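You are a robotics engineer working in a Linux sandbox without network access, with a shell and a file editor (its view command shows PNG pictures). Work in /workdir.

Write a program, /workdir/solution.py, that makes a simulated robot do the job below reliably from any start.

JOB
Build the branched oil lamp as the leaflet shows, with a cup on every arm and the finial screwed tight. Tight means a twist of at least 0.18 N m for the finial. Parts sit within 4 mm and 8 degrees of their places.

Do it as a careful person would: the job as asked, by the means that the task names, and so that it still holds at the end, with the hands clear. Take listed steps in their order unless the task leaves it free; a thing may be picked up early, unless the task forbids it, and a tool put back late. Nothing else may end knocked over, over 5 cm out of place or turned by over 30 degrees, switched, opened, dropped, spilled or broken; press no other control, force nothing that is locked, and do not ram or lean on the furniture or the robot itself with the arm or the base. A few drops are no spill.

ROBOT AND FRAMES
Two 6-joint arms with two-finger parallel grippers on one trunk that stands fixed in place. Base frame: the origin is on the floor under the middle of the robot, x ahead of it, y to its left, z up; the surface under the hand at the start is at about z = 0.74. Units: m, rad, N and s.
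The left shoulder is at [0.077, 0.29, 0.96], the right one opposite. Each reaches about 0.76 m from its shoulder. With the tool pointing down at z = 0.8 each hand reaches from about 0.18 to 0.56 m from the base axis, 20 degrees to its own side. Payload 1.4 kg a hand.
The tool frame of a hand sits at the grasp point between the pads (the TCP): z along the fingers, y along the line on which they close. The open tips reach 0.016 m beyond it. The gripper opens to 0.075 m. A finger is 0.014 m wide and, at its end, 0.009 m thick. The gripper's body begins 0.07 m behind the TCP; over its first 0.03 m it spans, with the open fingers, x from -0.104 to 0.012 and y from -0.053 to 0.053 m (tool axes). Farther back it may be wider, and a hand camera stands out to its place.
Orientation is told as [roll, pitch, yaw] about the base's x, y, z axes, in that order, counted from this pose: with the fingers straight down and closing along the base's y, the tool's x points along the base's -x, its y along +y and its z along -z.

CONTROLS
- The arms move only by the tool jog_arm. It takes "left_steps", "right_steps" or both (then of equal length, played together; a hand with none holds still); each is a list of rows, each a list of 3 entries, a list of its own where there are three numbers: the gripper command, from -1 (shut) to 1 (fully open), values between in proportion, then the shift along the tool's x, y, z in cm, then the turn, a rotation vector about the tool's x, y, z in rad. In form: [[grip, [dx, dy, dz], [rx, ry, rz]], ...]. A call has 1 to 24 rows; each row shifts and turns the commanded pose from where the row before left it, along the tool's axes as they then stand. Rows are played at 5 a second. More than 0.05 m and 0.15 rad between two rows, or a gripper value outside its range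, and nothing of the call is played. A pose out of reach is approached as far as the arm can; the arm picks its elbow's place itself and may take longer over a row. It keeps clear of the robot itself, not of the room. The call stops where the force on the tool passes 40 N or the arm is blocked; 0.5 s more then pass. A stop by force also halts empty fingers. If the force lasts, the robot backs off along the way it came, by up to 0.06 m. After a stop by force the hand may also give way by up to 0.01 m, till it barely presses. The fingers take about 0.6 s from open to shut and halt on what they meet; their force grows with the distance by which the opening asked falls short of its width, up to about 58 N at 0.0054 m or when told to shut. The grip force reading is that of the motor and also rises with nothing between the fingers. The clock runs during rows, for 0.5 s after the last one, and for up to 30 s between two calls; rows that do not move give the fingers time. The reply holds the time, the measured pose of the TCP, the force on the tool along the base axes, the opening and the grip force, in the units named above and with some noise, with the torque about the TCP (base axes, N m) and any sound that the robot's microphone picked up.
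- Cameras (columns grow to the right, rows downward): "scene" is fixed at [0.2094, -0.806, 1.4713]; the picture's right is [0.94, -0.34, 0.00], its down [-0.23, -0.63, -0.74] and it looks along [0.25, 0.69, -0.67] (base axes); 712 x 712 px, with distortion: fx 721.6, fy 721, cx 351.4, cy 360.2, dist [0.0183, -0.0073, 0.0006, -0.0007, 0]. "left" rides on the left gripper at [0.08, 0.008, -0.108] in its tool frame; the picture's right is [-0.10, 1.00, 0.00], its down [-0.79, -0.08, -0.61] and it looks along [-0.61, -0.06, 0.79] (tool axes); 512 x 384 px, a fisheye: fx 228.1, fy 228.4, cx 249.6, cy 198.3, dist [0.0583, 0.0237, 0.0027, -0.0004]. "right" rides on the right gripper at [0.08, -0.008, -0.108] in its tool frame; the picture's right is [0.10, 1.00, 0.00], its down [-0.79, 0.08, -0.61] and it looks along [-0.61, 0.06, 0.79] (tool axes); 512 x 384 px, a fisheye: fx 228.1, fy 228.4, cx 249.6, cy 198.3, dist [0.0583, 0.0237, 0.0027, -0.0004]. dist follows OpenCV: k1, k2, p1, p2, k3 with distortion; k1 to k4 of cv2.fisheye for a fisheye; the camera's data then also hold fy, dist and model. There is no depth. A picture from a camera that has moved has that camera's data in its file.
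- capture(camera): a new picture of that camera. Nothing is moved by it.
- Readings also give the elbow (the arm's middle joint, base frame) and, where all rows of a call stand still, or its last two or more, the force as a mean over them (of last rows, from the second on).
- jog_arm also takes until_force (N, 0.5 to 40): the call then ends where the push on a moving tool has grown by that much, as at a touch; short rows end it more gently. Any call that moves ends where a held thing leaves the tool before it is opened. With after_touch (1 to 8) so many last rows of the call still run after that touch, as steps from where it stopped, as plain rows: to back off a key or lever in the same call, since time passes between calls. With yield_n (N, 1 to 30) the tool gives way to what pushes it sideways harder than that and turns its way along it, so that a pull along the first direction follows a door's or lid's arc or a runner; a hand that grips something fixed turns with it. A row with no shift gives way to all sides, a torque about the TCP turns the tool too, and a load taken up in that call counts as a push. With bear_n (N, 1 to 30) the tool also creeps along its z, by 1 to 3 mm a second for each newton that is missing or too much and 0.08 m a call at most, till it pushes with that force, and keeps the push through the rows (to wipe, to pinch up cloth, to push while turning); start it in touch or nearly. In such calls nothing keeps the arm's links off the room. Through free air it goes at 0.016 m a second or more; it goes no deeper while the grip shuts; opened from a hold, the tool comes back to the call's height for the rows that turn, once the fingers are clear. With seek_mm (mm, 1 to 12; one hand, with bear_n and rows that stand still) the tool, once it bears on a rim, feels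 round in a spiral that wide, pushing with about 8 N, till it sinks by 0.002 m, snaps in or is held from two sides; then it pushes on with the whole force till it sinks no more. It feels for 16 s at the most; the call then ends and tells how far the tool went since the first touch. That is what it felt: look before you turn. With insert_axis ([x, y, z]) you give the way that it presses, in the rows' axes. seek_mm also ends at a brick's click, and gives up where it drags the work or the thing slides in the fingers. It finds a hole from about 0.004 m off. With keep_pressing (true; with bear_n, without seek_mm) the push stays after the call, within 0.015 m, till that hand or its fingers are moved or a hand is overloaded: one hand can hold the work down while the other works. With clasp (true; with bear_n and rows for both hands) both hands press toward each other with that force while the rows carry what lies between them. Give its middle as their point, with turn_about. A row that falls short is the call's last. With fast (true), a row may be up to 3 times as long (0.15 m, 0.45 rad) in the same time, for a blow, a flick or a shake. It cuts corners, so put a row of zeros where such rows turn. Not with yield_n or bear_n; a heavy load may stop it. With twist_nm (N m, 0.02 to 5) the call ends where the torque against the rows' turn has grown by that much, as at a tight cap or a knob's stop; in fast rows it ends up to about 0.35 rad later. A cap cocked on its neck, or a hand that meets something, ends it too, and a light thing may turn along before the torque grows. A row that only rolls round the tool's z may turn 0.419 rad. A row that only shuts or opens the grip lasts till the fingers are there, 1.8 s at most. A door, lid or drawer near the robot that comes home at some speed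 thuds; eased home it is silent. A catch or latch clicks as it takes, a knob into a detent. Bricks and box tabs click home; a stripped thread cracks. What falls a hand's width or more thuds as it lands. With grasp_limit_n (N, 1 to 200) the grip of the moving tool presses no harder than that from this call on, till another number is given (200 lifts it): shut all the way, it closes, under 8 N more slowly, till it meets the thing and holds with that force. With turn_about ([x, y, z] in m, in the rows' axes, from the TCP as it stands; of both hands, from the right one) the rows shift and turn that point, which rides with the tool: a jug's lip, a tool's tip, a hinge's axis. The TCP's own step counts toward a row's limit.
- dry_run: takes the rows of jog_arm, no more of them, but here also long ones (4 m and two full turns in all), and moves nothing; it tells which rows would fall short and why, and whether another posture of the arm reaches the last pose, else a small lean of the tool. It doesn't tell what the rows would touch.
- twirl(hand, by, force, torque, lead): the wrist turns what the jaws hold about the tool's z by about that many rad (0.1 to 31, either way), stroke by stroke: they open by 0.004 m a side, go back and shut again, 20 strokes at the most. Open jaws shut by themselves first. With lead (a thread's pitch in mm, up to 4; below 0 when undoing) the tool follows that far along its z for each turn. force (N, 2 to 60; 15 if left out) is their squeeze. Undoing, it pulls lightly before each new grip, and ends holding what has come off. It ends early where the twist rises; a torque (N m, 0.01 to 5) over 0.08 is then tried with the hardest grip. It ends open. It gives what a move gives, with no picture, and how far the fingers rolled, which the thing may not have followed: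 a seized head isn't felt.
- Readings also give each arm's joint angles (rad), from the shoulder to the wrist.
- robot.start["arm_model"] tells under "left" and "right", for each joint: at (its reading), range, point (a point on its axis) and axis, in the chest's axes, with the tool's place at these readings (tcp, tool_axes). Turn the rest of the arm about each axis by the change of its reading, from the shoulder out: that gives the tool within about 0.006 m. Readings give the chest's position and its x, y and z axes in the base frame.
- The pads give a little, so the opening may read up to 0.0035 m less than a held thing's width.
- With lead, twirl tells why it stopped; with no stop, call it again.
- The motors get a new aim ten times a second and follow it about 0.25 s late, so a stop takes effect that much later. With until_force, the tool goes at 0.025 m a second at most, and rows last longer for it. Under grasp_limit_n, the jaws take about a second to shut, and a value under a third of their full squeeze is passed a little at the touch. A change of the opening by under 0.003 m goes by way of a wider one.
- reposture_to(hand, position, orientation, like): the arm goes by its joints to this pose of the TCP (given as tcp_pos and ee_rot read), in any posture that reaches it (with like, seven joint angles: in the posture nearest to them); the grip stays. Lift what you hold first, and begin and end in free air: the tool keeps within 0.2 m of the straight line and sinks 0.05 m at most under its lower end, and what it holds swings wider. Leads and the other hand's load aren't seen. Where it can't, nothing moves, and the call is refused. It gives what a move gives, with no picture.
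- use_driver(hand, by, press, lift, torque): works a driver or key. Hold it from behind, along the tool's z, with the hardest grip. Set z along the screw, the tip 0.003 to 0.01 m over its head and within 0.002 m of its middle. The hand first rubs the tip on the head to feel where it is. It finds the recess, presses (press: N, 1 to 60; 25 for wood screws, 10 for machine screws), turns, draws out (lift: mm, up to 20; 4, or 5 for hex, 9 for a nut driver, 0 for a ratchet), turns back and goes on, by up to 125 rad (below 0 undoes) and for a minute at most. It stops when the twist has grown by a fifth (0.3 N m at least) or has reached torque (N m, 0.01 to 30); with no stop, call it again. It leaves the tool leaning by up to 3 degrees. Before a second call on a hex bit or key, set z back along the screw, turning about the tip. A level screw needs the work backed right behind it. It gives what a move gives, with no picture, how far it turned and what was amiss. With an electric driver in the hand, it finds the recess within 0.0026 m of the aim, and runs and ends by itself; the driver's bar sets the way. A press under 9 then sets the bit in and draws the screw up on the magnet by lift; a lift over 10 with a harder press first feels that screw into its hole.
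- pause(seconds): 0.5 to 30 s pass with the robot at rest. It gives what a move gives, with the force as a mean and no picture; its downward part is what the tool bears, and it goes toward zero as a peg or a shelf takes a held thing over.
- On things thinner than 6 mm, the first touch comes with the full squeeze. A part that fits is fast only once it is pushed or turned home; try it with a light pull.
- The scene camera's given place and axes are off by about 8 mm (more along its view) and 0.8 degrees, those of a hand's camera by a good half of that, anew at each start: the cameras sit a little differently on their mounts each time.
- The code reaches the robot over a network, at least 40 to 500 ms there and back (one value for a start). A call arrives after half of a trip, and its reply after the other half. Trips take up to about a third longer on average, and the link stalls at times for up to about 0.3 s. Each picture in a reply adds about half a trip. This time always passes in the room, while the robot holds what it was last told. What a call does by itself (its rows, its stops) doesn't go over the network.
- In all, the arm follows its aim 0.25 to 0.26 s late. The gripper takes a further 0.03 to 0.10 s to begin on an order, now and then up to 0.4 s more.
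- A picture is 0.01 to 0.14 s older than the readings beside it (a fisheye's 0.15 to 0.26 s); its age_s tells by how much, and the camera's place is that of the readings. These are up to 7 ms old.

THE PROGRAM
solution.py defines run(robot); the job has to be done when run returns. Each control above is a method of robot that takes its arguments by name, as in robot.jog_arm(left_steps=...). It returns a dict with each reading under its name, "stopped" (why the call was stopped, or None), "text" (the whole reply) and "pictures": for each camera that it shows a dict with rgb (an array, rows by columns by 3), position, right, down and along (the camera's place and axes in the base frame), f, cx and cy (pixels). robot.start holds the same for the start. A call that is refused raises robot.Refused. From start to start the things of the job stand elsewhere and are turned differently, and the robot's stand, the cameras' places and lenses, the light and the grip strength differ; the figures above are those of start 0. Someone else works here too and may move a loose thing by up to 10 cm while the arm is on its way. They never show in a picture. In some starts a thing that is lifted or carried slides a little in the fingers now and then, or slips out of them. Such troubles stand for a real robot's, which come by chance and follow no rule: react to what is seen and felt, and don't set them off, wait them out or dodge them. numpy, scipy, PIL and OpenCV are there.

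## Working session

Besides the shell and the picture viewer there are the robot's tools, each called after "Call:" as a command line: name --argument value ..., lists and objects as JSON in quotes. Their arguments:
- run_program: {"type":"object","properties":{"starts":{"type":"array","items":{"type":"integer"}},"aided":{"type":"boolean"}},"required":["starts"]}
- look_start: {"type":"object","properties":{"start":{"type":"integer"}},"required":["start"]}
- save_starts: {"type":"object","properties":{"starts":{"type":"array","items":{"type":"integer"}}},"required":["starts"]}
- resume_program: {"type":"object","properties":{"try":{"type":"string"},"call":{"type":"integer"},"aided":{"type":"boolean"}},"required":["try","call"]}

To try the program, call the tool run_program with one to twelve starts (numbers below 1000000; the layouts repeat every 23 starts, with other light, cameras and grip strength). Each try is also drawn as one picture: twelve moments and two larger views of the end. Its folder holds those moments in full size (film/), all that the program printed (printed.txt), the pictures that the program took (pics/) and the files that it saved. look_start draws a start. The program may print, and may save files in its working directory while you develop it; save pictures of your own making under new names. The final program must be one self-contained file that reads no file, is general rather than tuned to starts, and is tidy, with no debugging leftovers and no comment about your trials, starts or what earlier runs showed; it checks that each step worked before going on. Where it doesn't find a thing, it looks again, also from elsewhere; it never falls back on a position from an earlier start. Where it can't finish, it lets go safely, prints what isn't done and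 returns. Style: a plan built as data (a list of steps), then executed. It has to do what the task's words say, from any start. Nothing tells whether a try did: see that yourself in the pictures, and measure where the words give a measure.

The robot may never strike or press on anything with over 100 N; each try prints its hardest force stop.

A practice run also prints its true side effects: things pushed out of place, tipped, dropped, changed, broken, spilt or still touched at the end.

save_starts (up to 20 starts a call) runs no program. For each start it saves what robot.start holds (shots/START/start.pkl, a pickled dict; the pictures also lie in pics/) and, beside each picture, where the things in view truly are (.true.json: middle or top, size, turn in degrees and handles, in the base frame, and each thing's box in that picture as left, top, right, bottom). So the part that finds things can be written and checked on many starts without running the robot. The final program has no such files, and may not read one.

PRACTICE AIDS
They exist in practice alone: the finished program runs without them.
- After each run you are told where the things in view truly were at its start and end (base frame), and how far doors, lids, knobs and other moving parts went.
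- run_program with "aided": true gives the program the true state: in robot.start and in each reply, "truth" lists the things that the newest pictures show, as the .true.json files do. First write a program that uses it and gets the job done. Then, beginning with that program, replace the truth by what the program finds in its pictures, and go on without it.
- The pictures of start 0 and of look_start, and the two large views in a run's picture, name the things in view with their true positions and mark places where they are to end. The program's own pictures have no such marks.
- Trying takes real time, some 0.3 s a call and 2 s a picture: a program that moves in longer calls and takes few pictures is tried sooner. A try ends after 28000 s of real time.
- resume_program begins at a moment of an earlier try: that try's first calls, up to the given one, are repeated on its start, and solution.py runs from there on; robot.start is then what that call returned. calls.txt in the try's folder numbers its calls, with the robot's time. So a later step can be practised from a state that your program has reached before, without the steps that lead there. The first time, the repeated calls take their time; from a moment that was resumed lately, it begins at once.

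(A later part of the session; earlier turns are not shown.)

```bash
cd /workdir; cat src/plan.py
```

```text
# ---------------------------------------------------------------- where the parts belong

ROD_TOP = 0.218
HEIGHTS = {'dish': 0.024, 'short baluster': 0.046, 'cross hub': 0.076, 'tall baluster': 0.094,
           'straight hub': 0.154, 'bowl': 0.172, 'finial': 0.2086}
HUBS = {'long arm': ('cross hub', 4), 'short arm': ('straight hub', 2)}
REACH = {'long arm': 0.085, 'short arm': 0.0486}


def turns(n):
    return pose(spin(2, np.arange(n) * 2 * np.pi / n))


def lead(kind):
    """How far above its seat a part first meets its host."""
    return ROD_TOP - HEIGHTS[kind] if kind in HEIGHTS else 0.0157 if kind in HUBS else 0.0075


def hover(kind):
    """How far above its host a part is brought through free air."""
    return 0.009 if kind == 'finial' else 0.025


def free_seats(bench, kind):
    """The hosts that have room for a part, and the poses that it may take on them."""
    lamp = bench.lamp.family
    if kind in HEIGHTS:
        return [(lamp[1], shift(z=HEIGHTS[kind]) @ turn) for turn in turns(4 if 'hub' in kind else 72)]
    if kind in HUBS:
        hub = next(thing for thing in lamp if thing.kind == HUBS[kind][0])
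        seats = turns(HUBS[kind][1]) @ shift(x=SOCKET / 1000, z=0.018)
        return [(hub, seat) for seat in seats if all(gap(seat, arm.at)[0] > 0.012 for arm in hub.guests)]
    return [(arm, shift(x=REACH[arm.kind], z=0.0245) @ turn) for arm in lamp if arm.kind in HUBS and not arm.guests
            for turn in turns(72)]


# ---------------------------------------------------------------- choosing grasps

SLACK = 0.007                       # how much wider than a part the fingers open to let it go
STROKE = 3.0                        # how far the wrist turns the finial in one go
STANDOFF = 0.06                     # how far before a grasp the careful moves begin


class Stop:
    """Tool poses, one for each candidate of a plan, where a hand has to stand clear of obstacles.

    Obstacles without a table are given in a part's axes, and only the gripper counts against them."""
    LEAST, ENOUGH = 0.002, 0.008

    def __init__(self, hand, tools, width, obstacles):
        self.hand, self.tools, self.width, self.obstacles = hand, tools, np.minimum(width, Hand.OPEN), obstacles

    def strain(self, index, grace):
        """How awkward the poses are for the arm; infinite where it can't stand."""
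        if not self.obstacles.table:
            return 0.0
        tools = self.tools[index]
        q, room = self.hand.rough_joints(tools)
        room = room + 20 * grace
        lowest = (tools[:, 2, :3] @ CORNERS.T).min(1) + tools[:, 2, 3] - np.abs(tools[:, 2, 1]) * self.width[index] / 2
        return np.where((room > 0.08) & (lowest > TABLE), 0.03 / np.maximum(room - 0.04, 0.04)
                        + 0.1 * np.abs(q[:, 4] - np.pi / 2), np.inf)

    def room(self, index):
        hand, tools, width = self.hand, self.tools[index], self.width[index]
        if not self.obstacles.table:
            return self.obstacles.room(gripper(hand.side, tools, width), self.ENOUGH, -0.001)
        q = hand.joints(tools)[0]
        return np.minimum(self.obstacles.room(hand.solids(q, width), self.ENOUGH, -0.001),
                          hand.off_trunk(q, width, self.ENOUGH, -0.001))


def sift(cost, stops, wanted=10, patience=4000, grace=0.0):
    """The candidates that pass all stops, with that much grace, the best first, and their costs."""
    index = np.nonzero(np.isfinite(cost))[0]
    cost = cost[index]
    for stop in stops:
        cost = cost + stop.strain(index, grace) / np.sqrt(len(stops))
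        index, cost = index[np.isfinite(cost)], cost[np.isfinite(cost)]
    room, tried = np.zeros(len(index)), np.arange(min(patience, len(index)))
    ranks = np.argsort(cost)[tried + ((tried / patience) ** 2 * (len(index) - len(tried))).astype(int)]
    for batch in np.split(ranks, [50, 150, 300, 600, 1000, 1500, 2200, 3000]):
        room[batch] = Stop.ENOUGH
        for stop in stops:
            batch = batch[room[batch] > Stop.LEAST]
            if len(batch):
                room[batch] = np.minimum(room[batch], stop.room(index[batch]) + grace)
        if (room > Stop.LEAST).sum() >= 3 * wanted or (room > 0.005).sum() >= wanted:
            break
    cost = cost + 0.0025 / np.maximum(room, 1e-6)
    passed = np.nonzero(room > Stop.LEAST)[0]
    passed = passed[np.argsort(cost[passed])]
    return index[passed], cost[passed]


class Snug(Stop):
    """The fingers on a part, or drawn back from it: they may come as close as they like, but must not touch."""

    def __init__(self, hand, thing, grasps, back=0.0):
        skin = apply(inv(thing.place), skin_of([member.solid for member in thing.family]))
        super().__init__(hand, drawn_back(grasps.tools, back), grasps.width + (SLACK - 0.002 if back else 0.002),
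                         Obstacles((skin, 0), table=False))

    def room(self, index):
        room = self.obstacles.room(gripper(self.hand.side, self.tools[index], self.width[index]), 0.001, -0.003) + 0.0005
        return np.where(room > 0, self.ENOUGH, self.LEAST + room)


def taking(bench, hand, thing, grasps, grace=0.0):
    """The stops of a hand that takes a part from where it is; with grace, it may come that much closer to things."""
    tools, obstacles = thing.place @ grasps.start, bench.obstacles().wider(-grace)
    return [Stop(hand, drawn_back(tools, back), grasps.opening, obstacles) for back in (0, STANDOFF, 0.025)] + [
        Snug(hand, thing, grasps), Stop(hand, moved(tools, 0.04 * EZ), grasps.width, bench.obstacles(thing.family))]


class Mount:
    """How parts get mounted: with which grasps, on which seats, and let go how far above them.

    Once a part is on the rod, the hand may pivot about its pads, so that the rod passes the gripper's body."""
    PIVOT_HEIGHT = 0.16

    def __init__(self, hand, kind, grasps, hosts, seats, drop, pivot):
        self.hand, self.kind, self.grasps, self.hosts, self.seats = hand, kind, grasps, hosts, seats
        self.drop, self.pivot, self.cost = drop, pivot, grasps.cost + 25 * drop + 0.4 * (pivot != 0) + 0.3 * np.abs(pivot)

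    def __getitem__(self, k):
        return Mount(self.hand, self.kind, self.grasps[k], *(np.asarray(a)[k] for a in (self.hosts, self.seats, self.drop, self.pivot)))

    @classmethod
    def drawn(cls, bench, hand, kind, grasps):
        hosts, seats = map(np.array, zip(*free_seats(bench, kind)))
        rng, n, low = bench.rng, len(grasps), HEIGHTS.get(kind, 1) < 0.1
        which = rng.integers(0, len(seats), n)
        drop = low * np.maximum(rng.uniform(-0.03, 0.04, n), 0)
        lean = np.arctan2(-grasps.tools[:, 2, 0], -grasps.tools[:, 2, 2])
        pivot = low * (rng.random(n) < 0.7) * (lean - rng.uniform(0.98, 1.25, n))
        return cls(hand, kind, grasps, hosts[which], seats[which], drop, pivot)

    @property
    def turning(self):
        """The height over its seat at which the hand pivots about the part."""
        return np.maximum(self.PIVOT_HEIGHT - HEIGHTS.get(self.kind, 1) - self.grasps.pinch[..., 2], self.drop)

    def aim(self, height, turn=np.eye(4)):
        """The tool's pose with the held part at a height over its seat."""
        return moved(self.hosts.place @ self.seats, height * EZ) @ turn @ self.hand.grasp

    @property
    def height(self):
        """How far the held part is above its seat."""
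        return (self.hand.tool - self.aim(0))[2, 3]

    @property
    def mouth(self):
        """Where the part first meets its host."""
        return (self.hosts.place @ self.seats)[:3, 3] + lead(self.kind) * (self.kind not in HUBS) * EZ

    def path(self):
        """Points all over the arm and the part, wherever they go while it is mounted."""
        tools = [stop.tools[0] for stop in self[None].stops(self.hand.load, None) if type(stop) is Stop]
        return skin_of([solid for q in self.hand.joints(np.array(tools))[0] for solid in self.hand.bulk(q)])

    def stops(self, thing, obstacles):
        places = {host: host.place for host in set(self.hosts)}
        seats, hand, grasps = np.reshape([places[host] for host in self.hosts], (-1, 4, 4)) @ self.seats, self.hand, self.grasps
        after, turning = grasps.pivoted(self.pivot), self.turning

        def stop(grasps, height, back=0.0, slack=0.0, turn=0.0):
            tools = drawn_back(moved(seats, np.multiply.outer(height, EZ)) @ pose(spin(2, -turn)) @ grasps.tools, back)
            return Stop(hand, tools, grasps.width + slack, obstacles)

        stops = [stop(after, self.drop, slack=SLACK), stop(grasps, lead(self.kind) + hover(self.kind))]
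        if self.kind == 'finial':
            stops += [stop(grasps, 0.003, slack=SLACK, turn=share * STROKE) for share in (1.1, 0.75, 0.5, 0.25)]
        else:
            stops += [stop(grasps, turning), stop(after, turning), stop(after, (turning + self.drop) / 2),
                      stop(after, self.drop, 0.02, SLACK), stop(after, self.drop, 0.045, SLACK)]
        if self.kind in HUBS:                       # the rod must not stand between the fingers
            stops.append(stop(after, self.drop, slack=-after.width))
        return stops + [Snug(hand, thing, after, back) for back in (0, 0.012, 0.024)]


def plan_mounts(bench, hand, thing, grasps, stops=(), wanted=10):
    """Ways to mount a part with some of these grasps, which also pass some more stops; the best first."""
    mounts = Mount.drawn(bench, hand, thing.kind, grasps)
    stops = mounts.stops(thing, bench.obstacles([thing])) + list(stops)
    index, mounts.cost = sift(mounts.cost, stops, wanted, grace=0.0025 * (thing.host is hand))
    return [(cost, mounts[k]) for k, cost in zip(index, mounts.cost)]


def plan_direct(bench, hand, thing):
    """Ways for one hand to mount a part, after picking it up if it has not yet."""
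    if thing.host is hand:
        return plan_mounts(bench, hand, thing, hand.hold.as_held(hand).repeated(4000)) if hand.hold.firm else []
    grasps = Grasps.drawn(thing.kind, bench.rng, True, thing.place)
    return plan_mounts(bench, hand, thing, grasps, taking(bench, hand, thing, grasps))


class Laden(Stop):
    """A stop at which the part in the hand has to be clear of the obstacles too."""

    def __init__(self, hand, thing, places, grasps, obstacles):
        super().__init__(hand, places @ grasps.tools, grasps.width, obstacles)
        self.places, self.shape = places, thing.shape

    def room(self, index):
        cargo = self.obstacles.room([(self.shape, self.places[index])], self.ENOUGH + 0.004, self.LEAST)
        return np.minimum(super().room(index), cargo - 0.004)


def any_grasps(bench, hand, thing, grace=0.0):
    """Grasps by which a part can be lifted, or the one by which it is held; and the stops on the way to them."""
    if thing.host is hand:
        return hand.hold.as_held(hand).repeated(1), []
    grasps = Grasps.drawn(thing.kind, bench.rng, False, thing.place, 80000)
    return grasps, taking(bench, hand, thing, grasps, grace)


def plan_pass(bench, giver, thing):
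    """A way to pass a part to the other hand, which can then mount it: the two grasps and the part's place in the air."""
    gives, stops = any_grasps(bench, giver, thing)
    if stops and not len(sift(gives.cost, stops, 1, 1500)[0]):
        return None
    mounts = plan_mounts(bench, giver.other, thing, Grasps.drawn(thing.kind, bench.rng, True), wanted=5)
    for take in [way.grasps for _, way in mounts[:1] + mounts[1::4][:2 if stops else 8]]:
        bulk = [solid for back in (0, 0.015, 0.03, STANDOFF) for width in (take.width, take.opening)
                for solid in gripper(giver.other.side, drawn_back(take.tools, back), width)]
        near = Obstacles((skin_of(bulk), 0.002 if stops else 0.0), table=False)
        apart = [Stop(giver, drawn_back(gives.tools, back), gives.width + SLACK, near) for back in (0, 0.015, 0.04)]
        for k in sift(gives.cost, apart[:1] + stops + apart[1:], 4, 1500)[0][:9:3]:
            place = meeting(bench, giver, thing, gives[k], take)
            if place is not None:
                return gives[k], take, place
    return None


def meeting(bench, giver, thing, give, take, n=100000):
    """The best place at which both hands can hold a part at once, if there is one."""
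    rng, taker, obstacles = bench.rng, giver.other, bench.obstacles([thing]).wider(0.012)
    R, middles = Rotation.random(n, rng).as_matrix(), rng.uniform((0.26, -0.12, 0.07), (0.54, 0.3, 0.3), (n, 3))
    places = pose(R, middles + TABLE * EZ - R @ thing.shape.middle)
    places = places[taker.rough_joints(places @ take.tools)[1] > 0.12]
    places = places[giver.rough_joints(places @ give.tools)[1] > 0.12]
    stops = [Stop(hand, drawn_back(places @ grasp.tools, back), np.full(len(places), grasp.opening), obstacles)
             for hand, grasp, back in ((taker, take, 0), (giver, give, 0.05), (taker, take, STANDOFF))]
    stops.append(Laden(giver, thing, places, give.repeated(len(places)), obstacles))
    for place in places[sift(3 * places[:, 2, 3], stops, 8, 600)[0]]:
        q = {hand: hand.joints(place @ grasp.tools)[0] for hand, grasp in ((giver, give), (taker, take))}
        limbs = {hand: Obstacles((skin_of(hand.solids(q[hand])), 0), table=False) for hand in q}
        if all(limbs[hand.other].room(hand.solids(q[hand][None])[-len(LIMBS):])[0] > 0.02 for hand in q):
            return place
    return None


# ---------------------------------------------------------------- making room

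SWAY = 0.02 * EY                    # how far the lamp slides to and fro while it is turned


def workplace(bench):
    """Where the lamp is best built: the right hand reaches all its seats there, and the left hand the cups'."""
    shape, at = bench.clutter.top
    spots = np.c_[np.arange(0.36, 0.5, 0.002), np.full(70, -0.11), np.full(70, TABLE)]
    rims = spots[:, None] + 0.074 * spin(2, np.arange(12) * np.pi / 6)[:, :, 0] - 0.02 * EZ
    return spots[(shape.depth(apply(inv(at), rims)) < 0).all(1).argmax()]


def lamp_zones(bench):
    """The room that the lamp needs, round the workplace and on its way there: lines on the table, and their radii."""
    return [(workplace(bench), workplace(bench), 0.115), (bench.lamp.at[:3, 3], workplace(bench), 0.088)]


def approach_zone(thing):
    """The room that the nearer hand needs to get at a part."""
    toward = min((shoulder(side) - thing.middle for side in SIDES), key=np.linalg.norm)
    return thing.middle, thing.middle + 0.3 * toward, 0.075


def leeway(zones, points):
    """How far the points lie outside these zones."""
    distances = []
    for start, end, radius in zones:
        way, offsets = (end - start)[:2], (points - start)[..., :2]
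        along = np.clip(offsets @ way / (way @ way + 1e-9), 0, 1)
        distances.append(np.linalg.norm(offsets - along[..., None] * way, axis=-1) - radius)
    return np.min(distances, 0)


def free_spots(bench, thing, zones, count):
    """Spots on the table, outside the zones, that have room for a part and are handy for its hand; and their costs.

    Arms reach the right hand by way of the left one; cups may wait on either side till the lamp has arms."""
    rng, (top, at), radius = bench.rng, bench.clutter.top, thing.shape.radius
    waits = thing.kind == 'cup' and not bench.mounted('long arm')
    sides = SIDES[:1] if thing.kind in HUBS else SIDES if waits else SIDES[1:]
    spots = rng.uniform((0.2, -0.62, TABLE), (0.62, 0.62, TABLE), (20000, 3))
    others = np.vstack([skin_of(bench.solids([thing])), bench.clutter.points])
    free = cKDTree(others[:, :2]).query(spots[:, :2])[0] - radius
    edge = (top.skin[:, :2].max(0) - np.abs(apply(inv(at), spots)[:, :2])).min(1) - radius
    aside = leeway(zones, spots) - radius
    far = np.min([np.abs(np.linalg.norm((spots - shoulder(side))[:, :2], axis=1) - 0.34) for side in sides], 0)
    cost = 12 * np.maximum(far - 0.06, 0) + 25 * np.maximum(0.05 - free, 0) + 15 * np.maximum(0.06 - aside, 0)
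    cost += np.linalg.norm(spots - thing.middle, axis=1) + 20 * np.maximum(0.04 - edge, 0)
    cost += 100 * ((free < 0.008) | (edge < 0.005) | (aside < 0.01))
    chosen = np.argsort(cost)[(max((cost < 100).sum(), 50) * rng.random(count) ** 3).astype(int)]
    return spots[chosen], cost[chosen]


def resting_places(bench, thing, zones, grasps):
    """Free places on the table for a part in these grasps: their poses, leans and costs.

    An arm is laid on its side, or leant over so far that it lies down by itself; the other parts stand.
    At need, a part that is in hand is set down just as it hangs in the fingers."""
    rng, shape, count = bench.rng, thing.shape, len(grasps)
    (spots, cost), yaws = free_spots(bench, thing, zones, count), spin(2, rng.uniform(-np.pi, np.pi, count))
    R, leans = yaws.copy(), np.zeros(count)
    if thing.kind in HUBS:
        side, leans = rng.integers(0, 2, count), np.maximum(rng.uniform(-0.8, 0.9, count), 0)
        R = R @ np.array([swing(down, -EZ) for down in shape.rests[:2]])[side]
        R = R @ spin(0, np.sign(shape.rests[side, 1]) * leans)
    anyhow = (rng.random(count) < 0.1) & bool(thing.host)
    R[anyhow] = (yaws @ DOWN @ inv(grasps.tools)[:, :3, :3])[anyhow]
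    p, lift = spots - R @ shape.middle, anyhow * rng.uniform(0, 0.02, count)
    p[:, 2] = TABLE + lift - (R[:, 2] @ shape.skin[ConvexHull(shape.skin).vertices].T).min(1)
    return pose(R, p), leans * ~anyhow, cost + np.where(anyhow, 5 + 100 * lift, leans)


def plan_stagings(bench, hand, thing, zones, grace=0.0):
    """Ways for a hand to put a part somewhere handier: cost, grasp, place, and how far it leans there."""
    (grasps, stops), obstacles = any_grasps(bench, hand, thing, grace), bench.obstacles([thing])
    index, cost = sift(grasps.cost, stops, 30) if stops else ([0], np.zeros(1))
    if not len(index):
        return []
    which = bench.rng.integers(0, len(index), 30000)
    grasps = grasps[index][which]
    places, leans, extra = resting_places(bench, thing, zones, grasps)
    stops = [Stop(hand, drawn_back(moved(places, 0.002 * EZ) @ grasps.tools, back), grasps.width + SLACK, obstacles)
             for back in (0, 0.045)] + [Laden(hand, thing, moved(places, 0.03 * EZ), grasps, obstacles)]
    return [(c, grasps[k], places[k], leans[k]) for k, c in zip(*sift(cost[which] + extra, stops, 5))]


def askew(place):
    """How far the lamp is turned from standing with its arms crosswise to the robot, as the hands reach them best."""
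    return np.abs(wrap(4 * np.arctan2(place[..., 1, 0], place[..., 0, 0]) - np.pi)) / 4


def plan_slides(bench, hand):
    """Ways for a hand to slide the lamp to the workplace by its rod: cost, grasp and the place where it ends."""
    foot, obstacles = bench.lamp, bench.obstacles(bench.lamp.family)
    grasps = Grasps.drawn('foot', bench.rng, True, foot.at)
    turn = bench.rng.uniform(-0.8, 0.8, len(grasps))
    ends = pose(spin(2, turn) @ foot.at[:3, :3], workplace(bench))
    halfway = pose(spin(2, turn / 2) @ foot.at[:3, :3], (foot.at[:3, 3] + workplace(bench)) / 2)
    stops = taking(bench, hand, foot, grasps) + [
        Stop(hand, drawn_back(places @ grasps.tools, back), grasps.width + SLACK, obstacles.wider(0.006))
        for places, back in ((ends, 0), (ends, 0.045), (halfway, 0), (moved(ends, SWAY), 0), (moved(ends, -SWAY), 0))]
    cost = grasps.cost + 25 * grasps.pinch[:, 2] + 0.3 * np.abs(turn) + 10 * askew(ends) ** 2
    return [(c, grasps[k], ends[k]) for k, c in zip(*sift(cost, stops, 5))]
```

```bash
cd /workdir; cat src/job.py src/bench.py exp/fin.py
```

```text
# ---------------------------------------------------------------- the steps of the job

def cheapest(plans):
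    return min(plans, key=lambda plan: plan[0], default=None)


def stage(bench, thing, zones=(), grace=0.0):
    """Puts a part in a free and handy place, outside the lamp's room and these zones; tells whether there was a way."""
    zones = lamp_zones(bench) + list(zones)
    if thing.host is None:
        best = cheapest((cost, hand, grasp) for hand in bench.hands
                        for cost, grasp, _, _ in plan_stagings(bench, hand, thing, zones, grace))
        if not best:
            return False
        pick(bench, best[1], thing, best[2])
    best = cheapest(plan_stagings(bench, thing.host, thing, zones))
    if not best:
        raise Trouble(f'there is no room to put the {thing.kind} down')
    put_down(bench, thing.host, *best[2:])
    return True


def clear_one(bench, zones, but=None):
    """Takes one part out of some zones, the deepest that can be taken; tells whether there was one."""
    depths = {thing: leeway(zones, skin_of([thing.solid])).min() for thing in bench.loose() if thing is not but}
    return any(stage(bench, thing, zones) for thing in sorted(depths, key=depths.get) if depths[thing] < 0)


def find_parts(bench):
    """Finds all parts. One that does not sit surely in the fingers is put down, to be found anew."""
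    if bench.eyes.map is None:
        bench.survey()
    bench.find_missing()
    if bench.missing()['foot']:
        raise Trouble('the foot is not to be seen')
    for thing in bench.held():
        if not thing.host.sure:
            stage(bench, thing)


def place_foot(bench):
    """Clears the workplace and the way there, and slides the foot to it. Once parts are on it, less will do."""
    for attempt in range(5):
        distance, turn = (0.05, 0.4) if bench.mounted('dish') or attempt > 2 else (0.02, 0.25)
        if bench.yaw_known and np.linalg.norm(bench.lamp.at[:3, 3] - workplace(bench)) < distance and askew(bench.lamp.at) < turn:
            return
        for thing in bench.held():
            stage(bench, thing)
        for _ in range(16):
            if not clear_one(bench, lamp_zones(bench)):
                break
        best = cheapest((cost, hand, grasp, end) for hand in bench.hands for cost, grasp, end in plan_slides(bench, hand))
        if best:
            slide(bench, *best[1:])
    if not bench.mounted('cross hub'):
        raise Trouble('the foot has not come to its place')


def advance(bench, thing):
    """Takes a part one move further on a way to its seat, by one hand or by both; tells whether there was such a way."""
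    hands = [thing.host] if thing.host else sorted(bench.hands, key=lambda hand: np.linalg.norm(shoulder(hand.side) - thing.middle))
    direct = cheapest(plan for hand in hands for plan in plan_direct(bench, hand, thing))
    if direct:
        if thing.host:
            seat(bench, direct[1])
        else:
            pick(bench, direct[1].hand, thing, direct[1].grasps)
        return True
    for giver in hands * bool(thing.kind in HUBS or thing.place[2, 2] < 0.9 or thing.host):
        passing = plan_pass(bench, giver, thing)
        if passing:
            if thing.host:
                hand_over(bench, giver, *passing[1:])
            else:
                pick(bench, giver, thing, passing[0])
            return True
    return False


def make_way(bench, things):
    """Moves something so that one of these parts may get to its seat; tells whether anything could be moved."""
    if bench.held():
        return stage(bench, bench.held()[0])
    return (clear_one(bench, lamp_zones(bench))
            or any(stage(bench, thing, grace=grace) for grace in (0.0, 0.002, 0.004) for thing in things)
            or any(clear_one(bench, [approach_zone(thing)], thing) for thing in things))


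def mount(bench, kind, count):
    """Brings the number of parts of a kind on the lamp up to this count."""
    for _ in range(14):
        if len(bench.mounted(kind)) >= count:
            return
        things = bench.held() or sorted(bench.loose(kind), key=lambda thing: np.linalg.norm(thing.middle - bench.lamp.middle))
        if not any(advance(bench, thing) for thing in things if thing.kind == kind) and not make_way(bench, things):
            raise Trouble(f'no {kind} can be taken')
    raise Trouble(f'the {kind} does not get to its seat')


def inspect(bench):
    """Makes sure that all cups are still on their arms, and takes the hands away."""
    views = bench.look_round(apply(bench.lamp.at, 0.16 * EZ), (-0.9, 0.0, 0.9), 0.6, 0.22, 0.12)
    for cup in bench.mounted('cup'):
        check_seat(bench, cup, views)
    for hand in bench.hands:
        bench.park(hand)


LEAFLET = [('dish', 1), ('short baluster', 1), ('cross hub', 1), ('long arm', 4), ('cup', 4), ('tall baluster', 1),
           ('straight hub', 1), ('short arm', 2), ('cup', 2), ('bowl', 1), ('finial', 1)]
ORDER = [kind for kind, count in LEAFLET for _ in range(count)]
PLAN = ([('find the parts', find_parts, ()), ('place the foot', place_foot, ())]
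        + [(f'mount {kind} {ORDER[:k + 1].count(kind)} of {COUNTS[kind]}', mount, (kind, ORDER[:k + 1].count(kind)))
           for k, kind in enumerate(ORDER)]
        + [('inspect the lamp', inspect, ())])
SETBACKS = 6                        # how often one step may go wrong


def leave(bench):
    """Puts down what the hands hold, and takes them away."""
    for hand in bench.hands:
        try:
            if hand.load:
                stage(bench, hand.load)
            bench.park(hand)
        except (Trouble, hand.robot.Refused) as trouble:
            print(f'leaving: {trouble}')


def carry_out(bench, plan):
    """Carries out the steps in order. After a setback it begins again: a step that is already done costs nothing."""
    setbacks, done = [0] * len(plan), 0
    while done < len(plan):
        name, step, arguments = plan[done]
        try:
            step(bench, *arguments)
            done += 1
        except (Trouble, bench.eyes.robot.Refused) as trouble:
            print(f'{name}: {trouble}')
            if isinstance(trouble, Slip):
                bench.lose(trouble.thing)
            setbacks[done] += 1
            if setbacks[done] == SETBACKS:
                leave(bench)
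                return [name for name, _, _ in plan[done:]]
            if setbacks[done] % 2 == 0:
                for hand in bench.hands:
                    hand.sure = False
            done = 0
    return []


def run(robot):
    undone = carry_out(Bench(robot), PLAN)
    print('Not done: ' + ', '.join(undone) if undone else 'The lamp is built.')


# ---------------------------------------------------------------- what is known of the table

UNSEEN = np.vstack([box((250, 650), (-300, 200), (950, 958), 0.02).skin, box((200, 700), 1600, (810, 815), 0.03).skin,
                    box((0, 400), 1600, (0, 5), 0.03).placed(pose(spin(1, -1.08), (0.64, 0, 0.76))).skin])
ASTRAY = turned([(0, 0), (110, 0), (110, 225), (0, 225)], 0.015).skin       # where a lamp that was moved may have its rod
SPOTS = np.array([(x, y, TABLE) for x in (0.36, 0.6) for y in (-0.45, -0.15, 0.15, 0.45)])


class Bench:
    """The hands, the things on the table, and what stands in the way."""
    LOW, HIGH = np.array([0.12, -0.8, TABLE - 0.0325]), np.array([0.8, 0.8, TABLE + 0.07])

    def __init__(self, robot):
        self.hands = [Hand(robot, side) for side in SIDES]
        self.hands[0].other, self.hands[1].other = self.hands[::-1]
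        self.eyes, self.things, self.rng = Eyes(robot, self.hands), [], np.random.default_rng(0)
        self.fixed, self.lamp, self.yaw_known, self.last_seen = Obstacles((UNSEEN, 0)), None, False, []

    def loose(self, kind=None):
        """The parts that are not on the lamp."""
        return [thing for thing in self.things if thing not in self.lamp.family and kind in (None, thing.kind)]

    def mounted(self, kind):
        return [thing for thing in self.lamp.family if thing.kind == kind]

    def held(self):
        return [hand.load for hand in self.hands if hand.load]

    def missing(self):
        return {kind: count - sum(thing.kind == kind for thing in self.things) for kind, count in COUNTS.items()}

    def solids(self, without=()):
        return [thing.solid for thing in self.things if thing not in without]

    def obstacles(self, without=()):
        obstacles = self.fixed + Obstacles((skin_of(self.solids(without)), 0), (TRUNK, 0.015))
        if self.lamp and self.lamp not in self.things:
            obstacles += Obstacles((skin_of([thing.solid for thing in self.lamp.family]), 0), (apply(self.lamp.at, ASTRAY), 0))
        return obstacles

    def around(self, hand):
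        """All that a hand has to keep clear of."""
        return self.obstacles(hand.guests) + Obstacles((skin_of(hand.other.solids()), 0.015))

    def go(self, hand, tool):
        """Brings a hand to a pose through free air; the other hand makes way if it has to."""
        q = hand.linkage.joints(tool)[0]
        crowded = Obstacles((skin_of(hand.other.solids()), 0), table=False).room(hand.solids(q[None]))[0] < 0.025
        if crowded and not hand.other.load or not hand.travel(q, self.around(hand), True):
            self.park(hand.other)
            if not hand.travel(q, self.around(hand), True):
                raise Trouble(f'the {hand.side} hand finds no way')

    def park(self, hand):
        if np.abs(hand.q - PARKED).max() > 0.1:
            hand.travel(PARKED, self.around(hand))

    def watch(self, hand, target, liking, distance=0.13, radius=0.03, avoid=Obstacles()):
        """A picture of a point from a direction that is liked; none if the hand finds no place for it."""
        obstacles = self.around(hand) + avoid
        blockers = [(shape, at) for shape, at in self.solids() * (radius < 0.1) + hand.other.solids(seen=True) + self.clutter.rack
                    if shape.depth(apply(inv(at), target)) > 0.012]
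        for q, _ in zip(self.eyes.viewpoint(hand, target, obstacles, blockers, distance, liking, radius), range(3)):
            if hand.travel(q, obstacles):
                return [self.eyes.look(hand)]
        return []

    def look_round(self, target, bearings, rise, distance, radius):
        """Pictures of a point by the nearer hand, from several bearings about its own."""
        hand = min(self.hands, key=lambda hand: np.linalg.norm(shoulder(hand.side) - target))
        toward, views = unit((shoulder(hand.side) - target) * (1, 1, 0)), []
        self.park(hand.other)
        for bearing in bearings:
            liked = unit(spin(2, bearing) @ toward + rise * EZ)
            views += self.watch(hand, target, lambda directions: 6 * directions @ liked, distance, radius)
        return views

    def survey(self):
        """Looks all over the table, and finds the parts."""
        views = []
        for hand in self.hands:
            self.park(hand.other)
            views += [self.eyes.capture(hand) for q in SURVEY if hand.travel(q, self.around(hand))]
        self.park(self.hands[-1])
        views = self.eyes.chart(views)
        self.clutter = Clutter(views)
        self.search(views, self.LOW, self.HIGH)

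    def search(self, views, low, high):
        """Finds missing parts in a box of space."""
        for thing in Search(views, self.solids(), self.clutter).run(low, high, self.missing()):
            self.clutter.erase(*thing.solid)
            thing.lay(thing.at)
            if thing.kind == 'foot':
                if self.lamp is None:
                    self.lamp = thing
                    Thing('rod', thing.at).put(thing, thing.at, spread(0.2, 0.1))
                self.lamp.lay(pose(self.lamp.at[:3, :3], np.r_[thing.at[:2, 3], TABLE]))
                self.things, self.yaw_known = self.things + self.lamp.family, bool(self.mounted('cross hub'))
                self.align_lamp()
            else:
                self.things.append(thing)
                self.adopt(thing)
        self.clutter.update()
        self.fixed = Obstacles((self.clutter.points, 0.001))

    def adopt(self, thing):
        """Counts a part that is found well down the rod as mounted."""
        if self.lamp and thing.kind in HEIGHTS:
            rod = self.lamp.guests[0]
            x, y, z = apply(inv(rod.place), thing.middle)
            if np.hypot(x, y) < 0.008 and z < ROD_TOP - 0.02:
                thing.seat = min((seat for _, seat in free_seats(self, thing.kind)), key=lambda seat: gap(rod.place @ seat, thing.at)[1])
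                thing.put(rod, rod.place @ thing.seat, SEATED)

    def find_missing(self):
        """Looks for missing parts where they were last seen, and then all over the table."""
        near = self.last_seen or [SPOTS.mean(0)]
        for spot in self.last_seen + sorted(SPOTS, key=lambda spot: np.linalg.norm(spot - near, axis=1).min()):
            if any(self.missing().values()):
                views = self.look_round(spot, (-1.3, -0.5, 0.0, 0.5, 1.3), 1.2, 0.22, 0.1)
                reach = np.array([0.19, 0.19, 1.0])
                self.search(views, np.maximum(spot - reach, self.LOW), np.minimum(spot + reach, self.HIGH))
                if self.lamp in self.things and np.linalg.norm(self.lamp.at[:3, 3] - spot) < 0.15:
                    self.search(views, self.lamp.at[:3, 3] - (0.15, 0.15, 0), self.lamp.at[:3, 3] + (0.15, 0.15, 0.28))
        self.last_seen = []

    def lose(self, thing):
        """Gives up the belief of where a thing is. The lamp keeps its parts, to be found again as a whole."""
        self.last_seen.append(np.r_[thing.middle[:2], TABLE])
        self.things = [other for other in self.things if other not in thing.family]
        thing.put(None, thing.place, thing.doubt)

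    def align_lamp(self):
        """Looks at the lamp from two sides to learn just where it stands, and how its hubs are turned."""
        foot, family, tries = self.lamp, self.lamp.family, []
        views = self.look_round(apply(foot.at, 0.11 * EZ), (-0.7, 0.7), 0.7, 0.19, 0.1)
        start = [thing.at for thing in family]
        for yaw in np.radians(np.arange(0, 360, 10) if self.mounted('cross hub') else [0]):
            foot.at = start[0] @ pose(spin(2, yaw))
            seen = self.refit(family[:2] + [thing for thing in family if 'hub' in thing.kind or thing.kind in HUBS], views, True)
            tries.append((borne_out(sum(seen.values(), [])), [thing.at for thing in family]))
            for thing, at in zip(family, start):
                thing.at = at
        for thing, at in zip(family, max(tries, key=lambda entry: entry[0])[1]):
            thing.at = at

    def refit(self, things, views, sweep=False, focus=None):
        """Fits things to new pictures, most of all about a point of focus; gives each thing's sightings."""
        seen = {}
        for thing in things:
            for link, _ in thing.chain:
                link.information = getattr(link, 'doubt', link.information)
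            others, near = self.solids([thing]) + self.clutter.rack, None if focus is None else apply(inv(thing.place), focus)
            seen[thing] = [Sighting(view, thing.shape, [(view, True)] + thing.chain,
                                    in_the_way(others, view, thing.middle, thing.shape.radius), thing.kind != 'rod', near)
                           for view in views]
        fit(sum(seen.values(), []), SWEPT if sweep else SWEPT[2:], sweep)
        for hand in self.hands:
            if hand.view in views and np.abs(hand.view.q - hand.q).max() < 0.01:
                hand.trust(hand.view)
        return seen

    def confirm(self, thing, views):
        """Fits a thing to new pictures, from more first guesses if it seems to have shifted; tells how surely it is there."""
        start, tries = thing.at, []
        doubt = np.linalg.cholesky(np.linalg.inv(thing.doubt))
        for attempt in range(36):
            thing.at = start @ twist(doubt @ self.rng.normal(0, 1.8 if attempt > 1 else 0, 6))
            sightings = sightings_of(thing, views, self.solids([thing]) + self.clutter.rack, fixed=True)
            thing.information = thing.doubt
            fit(sightings, SWEPT if attempt % 2 else WIDE, attempt % 2)
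            tries.append((borne_out(sightings) + 0.1 * (attempt == 0), thing.at, [s.chain[0][0].at for s in sightings]))
            if max(entry[0] for entry in tries) > (0.75 if attempt < 10 else 0.5):
                break
        share, thing.at, cameras = max(tries, key=lambda entry: entry[0])
        before = [view.at for view in views]
        if share > 0.2:
            for view, at in zip(views, cameras):
                if view is not thing.chain[0][0]:
                    view.at = at
            sightings = self.refit([thing], views)[thing]
            if borne_out(sightings) > 0.4 or likeness(sightings) > 0.35:
                return borne_out(sightings) + likeness(sightings) / 2
        thing.at = start
        for view, at in zip(views, before):
            view.at = at
        return 0.0

    def brass_at(self, thing, views):
        """From one where the pictures show brass all over a thing's place, to minus one; and at how many points."""
        points, seen = apply(thing.place, thing.shape.probes[0]), []
        screens = self.clutter.rack + [self.clutter.top] + [other.solid for other in self.things if other.kind == 'rod']
        for view in views:
            shown = view.sample(view.clear, points) > 0.9
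            for shape, at in screens:
                shown &= ~shape.hides(apply(inv(at), points), apply(inv(at), view.at[:3, 3]))
            seen.extend(view.sample(widened(view.evidence, 2), points[shown]))
        return sum(seen) / (len(seen) + 5), len(seen)

    def gone(self, view):
        """The things on the table that a picture should show, and does not."""
        near = [thing for thing in self.things if thing.host is None and np.linalg.norm(thing.middle - view.at[:3, 3]) < 0.35]
        return [thing for thing in near for brass, count in [self.brass_at(thing, [view])] if count > 40 and brass < -0.3]
STACK_ONLY=range(1000)
_seat=seat
def seat(bench,way):
    if way.kind!='finial': return _seat(bench,way)
    hand,rod,thing=way.hand,way.hosts,way.hand.load; bowl=bench.mounted('bowl')[0]; top=lead('finial')
    log(' > finial',hand.side,'pinch',hand.hold.as_held(hand).pinch*1e3,'depth',hand.hold.as_held(hand).depth*1e3,'planned',untwist(inv(hand.hold.tools)@hand.grasp)*U)
    bench.go(hand,way.aim(top+hover('finial'))); check_hold(bench,hand)
    watchers=line_up(bench,way,line_up(bench,way,[]))
    def state(): return 'tool %s tilt %s F %s T %s w %.1f q6 %.0f'%((hand.tool[:3,3]-rod.place[:3,3])*1e3,np.degrees(hand.tool[:2,2]),hand.force.round(1),hand.reply[hand.side+'_torque'],hand.width*1e3,np.degrees(hand.q[5]))+' '+str([l for l in said(hand.reply) if 'joints allow' not in l and 'so far' not in l])
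    def see(tag):
        views=[bench.eyes.glance(each) for each in [hand]+watchers]; off=hand.offset; at=thing.at,bowl.at
        bench.refit([thing,bowl],views,True,way.mouth)
        log('  FIN',tag,'over bowl',(thing.place-bowl.place)[:3,3]*1e3-[0,0,36.6],'tilt',np.degrees(thing.place[:2,2]))
        hand.offset=off; thing.at,bowl.at=at
    log('  in hand',untwist(inv(hand.hold.tools)@hand.grasp)*U,state())
    ok=find_thread(way); log('  found',ok,state())
    if START%2 or not ok:
        spots=list(TAPS)+[0.004*spin(2,a)[:,0] for a in np.arange(6)*1.047]
        best=max((tap(way,a,0.009),k) for k,a in enumerate(spots)); tap(way,spots[best[1]],0.009)
    hand.contact=(hand.weight+3)*EZ; hand.glide(hand.tool,shake=True); log('  pressed',way.height*1e3,state())
    start,axis=hand.tool,thing.place[:3,3]; turned=0.0; see('set')
    def aim(a,up=0.0): return moved(shift(*axis)@pose(spin(2,-a))@shift(*-axis)@start,(up-min(0.00125*(turned+a)/2/np.pi,0.006))*EZ)
    def off(a): return (hand.tool-aim(a))[:3,3]*1e3
    force=(20,20,12,30)[START//2%4]; tight=False
    for k in range(16):
        for a0 in (0,1,2):
            stop=hand.follow([aim(a) for a in np.linspace(a0+0.1,a0+1,10)]); tz=hand.reply[hand.side+'_torque'][2]
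            log('  stroke',k,a0+1,'off',off(a0+1),'yawlag %.1f'%np.degrees(untwist(inv(hand.tool)@aim(a0+1))[5]),state())
            if stop or tz>0.25: tight=True; break
        a1=a0+1
        hand.contact=hand.weight*EZ; hand.glide(hand.tool,shake=True); log('  eased','off',off(a1),state())
        if k<2:
            t=hand.tool; hand.glide(moved(t,0.008*EZ),0.003); log('  pulled',(hand.tool-t)[:3,3]*1e3,state())
            hand.glide(moved(t,-0.003*EZ),0.003); hand.glide(t,shake=True); log('  back',(hand.tool-t)[:3,3]*1e3)
        with suppress(Slip): hand.grip(0.04)
        hand.follow([aim(a,0.004) for a in np.linspace(a1,0,25)]); turned+=a1
        hand.glide(aim(0),shake=True); log('  returned','off',off(0),state())
        if k%2==0 or tight: see('open %d turned %.1f'%(k,turned))
        hand.grip(0.0,grasp_limit_n=force); log('  regrip',force,'off',off(0),state())
        if tight or hand.width<0.02: break
    if tight:
        for f,tw in ((force,0.25),(force,None),(12,None),(20,None),(30,None)):
            hand.grip(0.0,grasp_limit_n=f); t=hand.tool
            stop=hand.follow([aim(a) for a in np.linspace(0.02,0.4,20)],**({'twist_nm':tw} if tw else {}))
            log('  test',f,tw,'turned %.3f'%untwist(inv(t)@hand.tool)[5],state())
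            hand.play([],3); log('   rest',state())
            hand.glide(hand.tool,shake=True)
            with suppress(Slip): hand.grip(0.04)
            hand.glide(aim(0),shake=True)
    thing.seat=way.seats
    let_go(hand,rod.place@thing.seat,rod)
    check_seat(bench,thing,[bench.eyes.glance(each) for each in [hand]+watchers])
```

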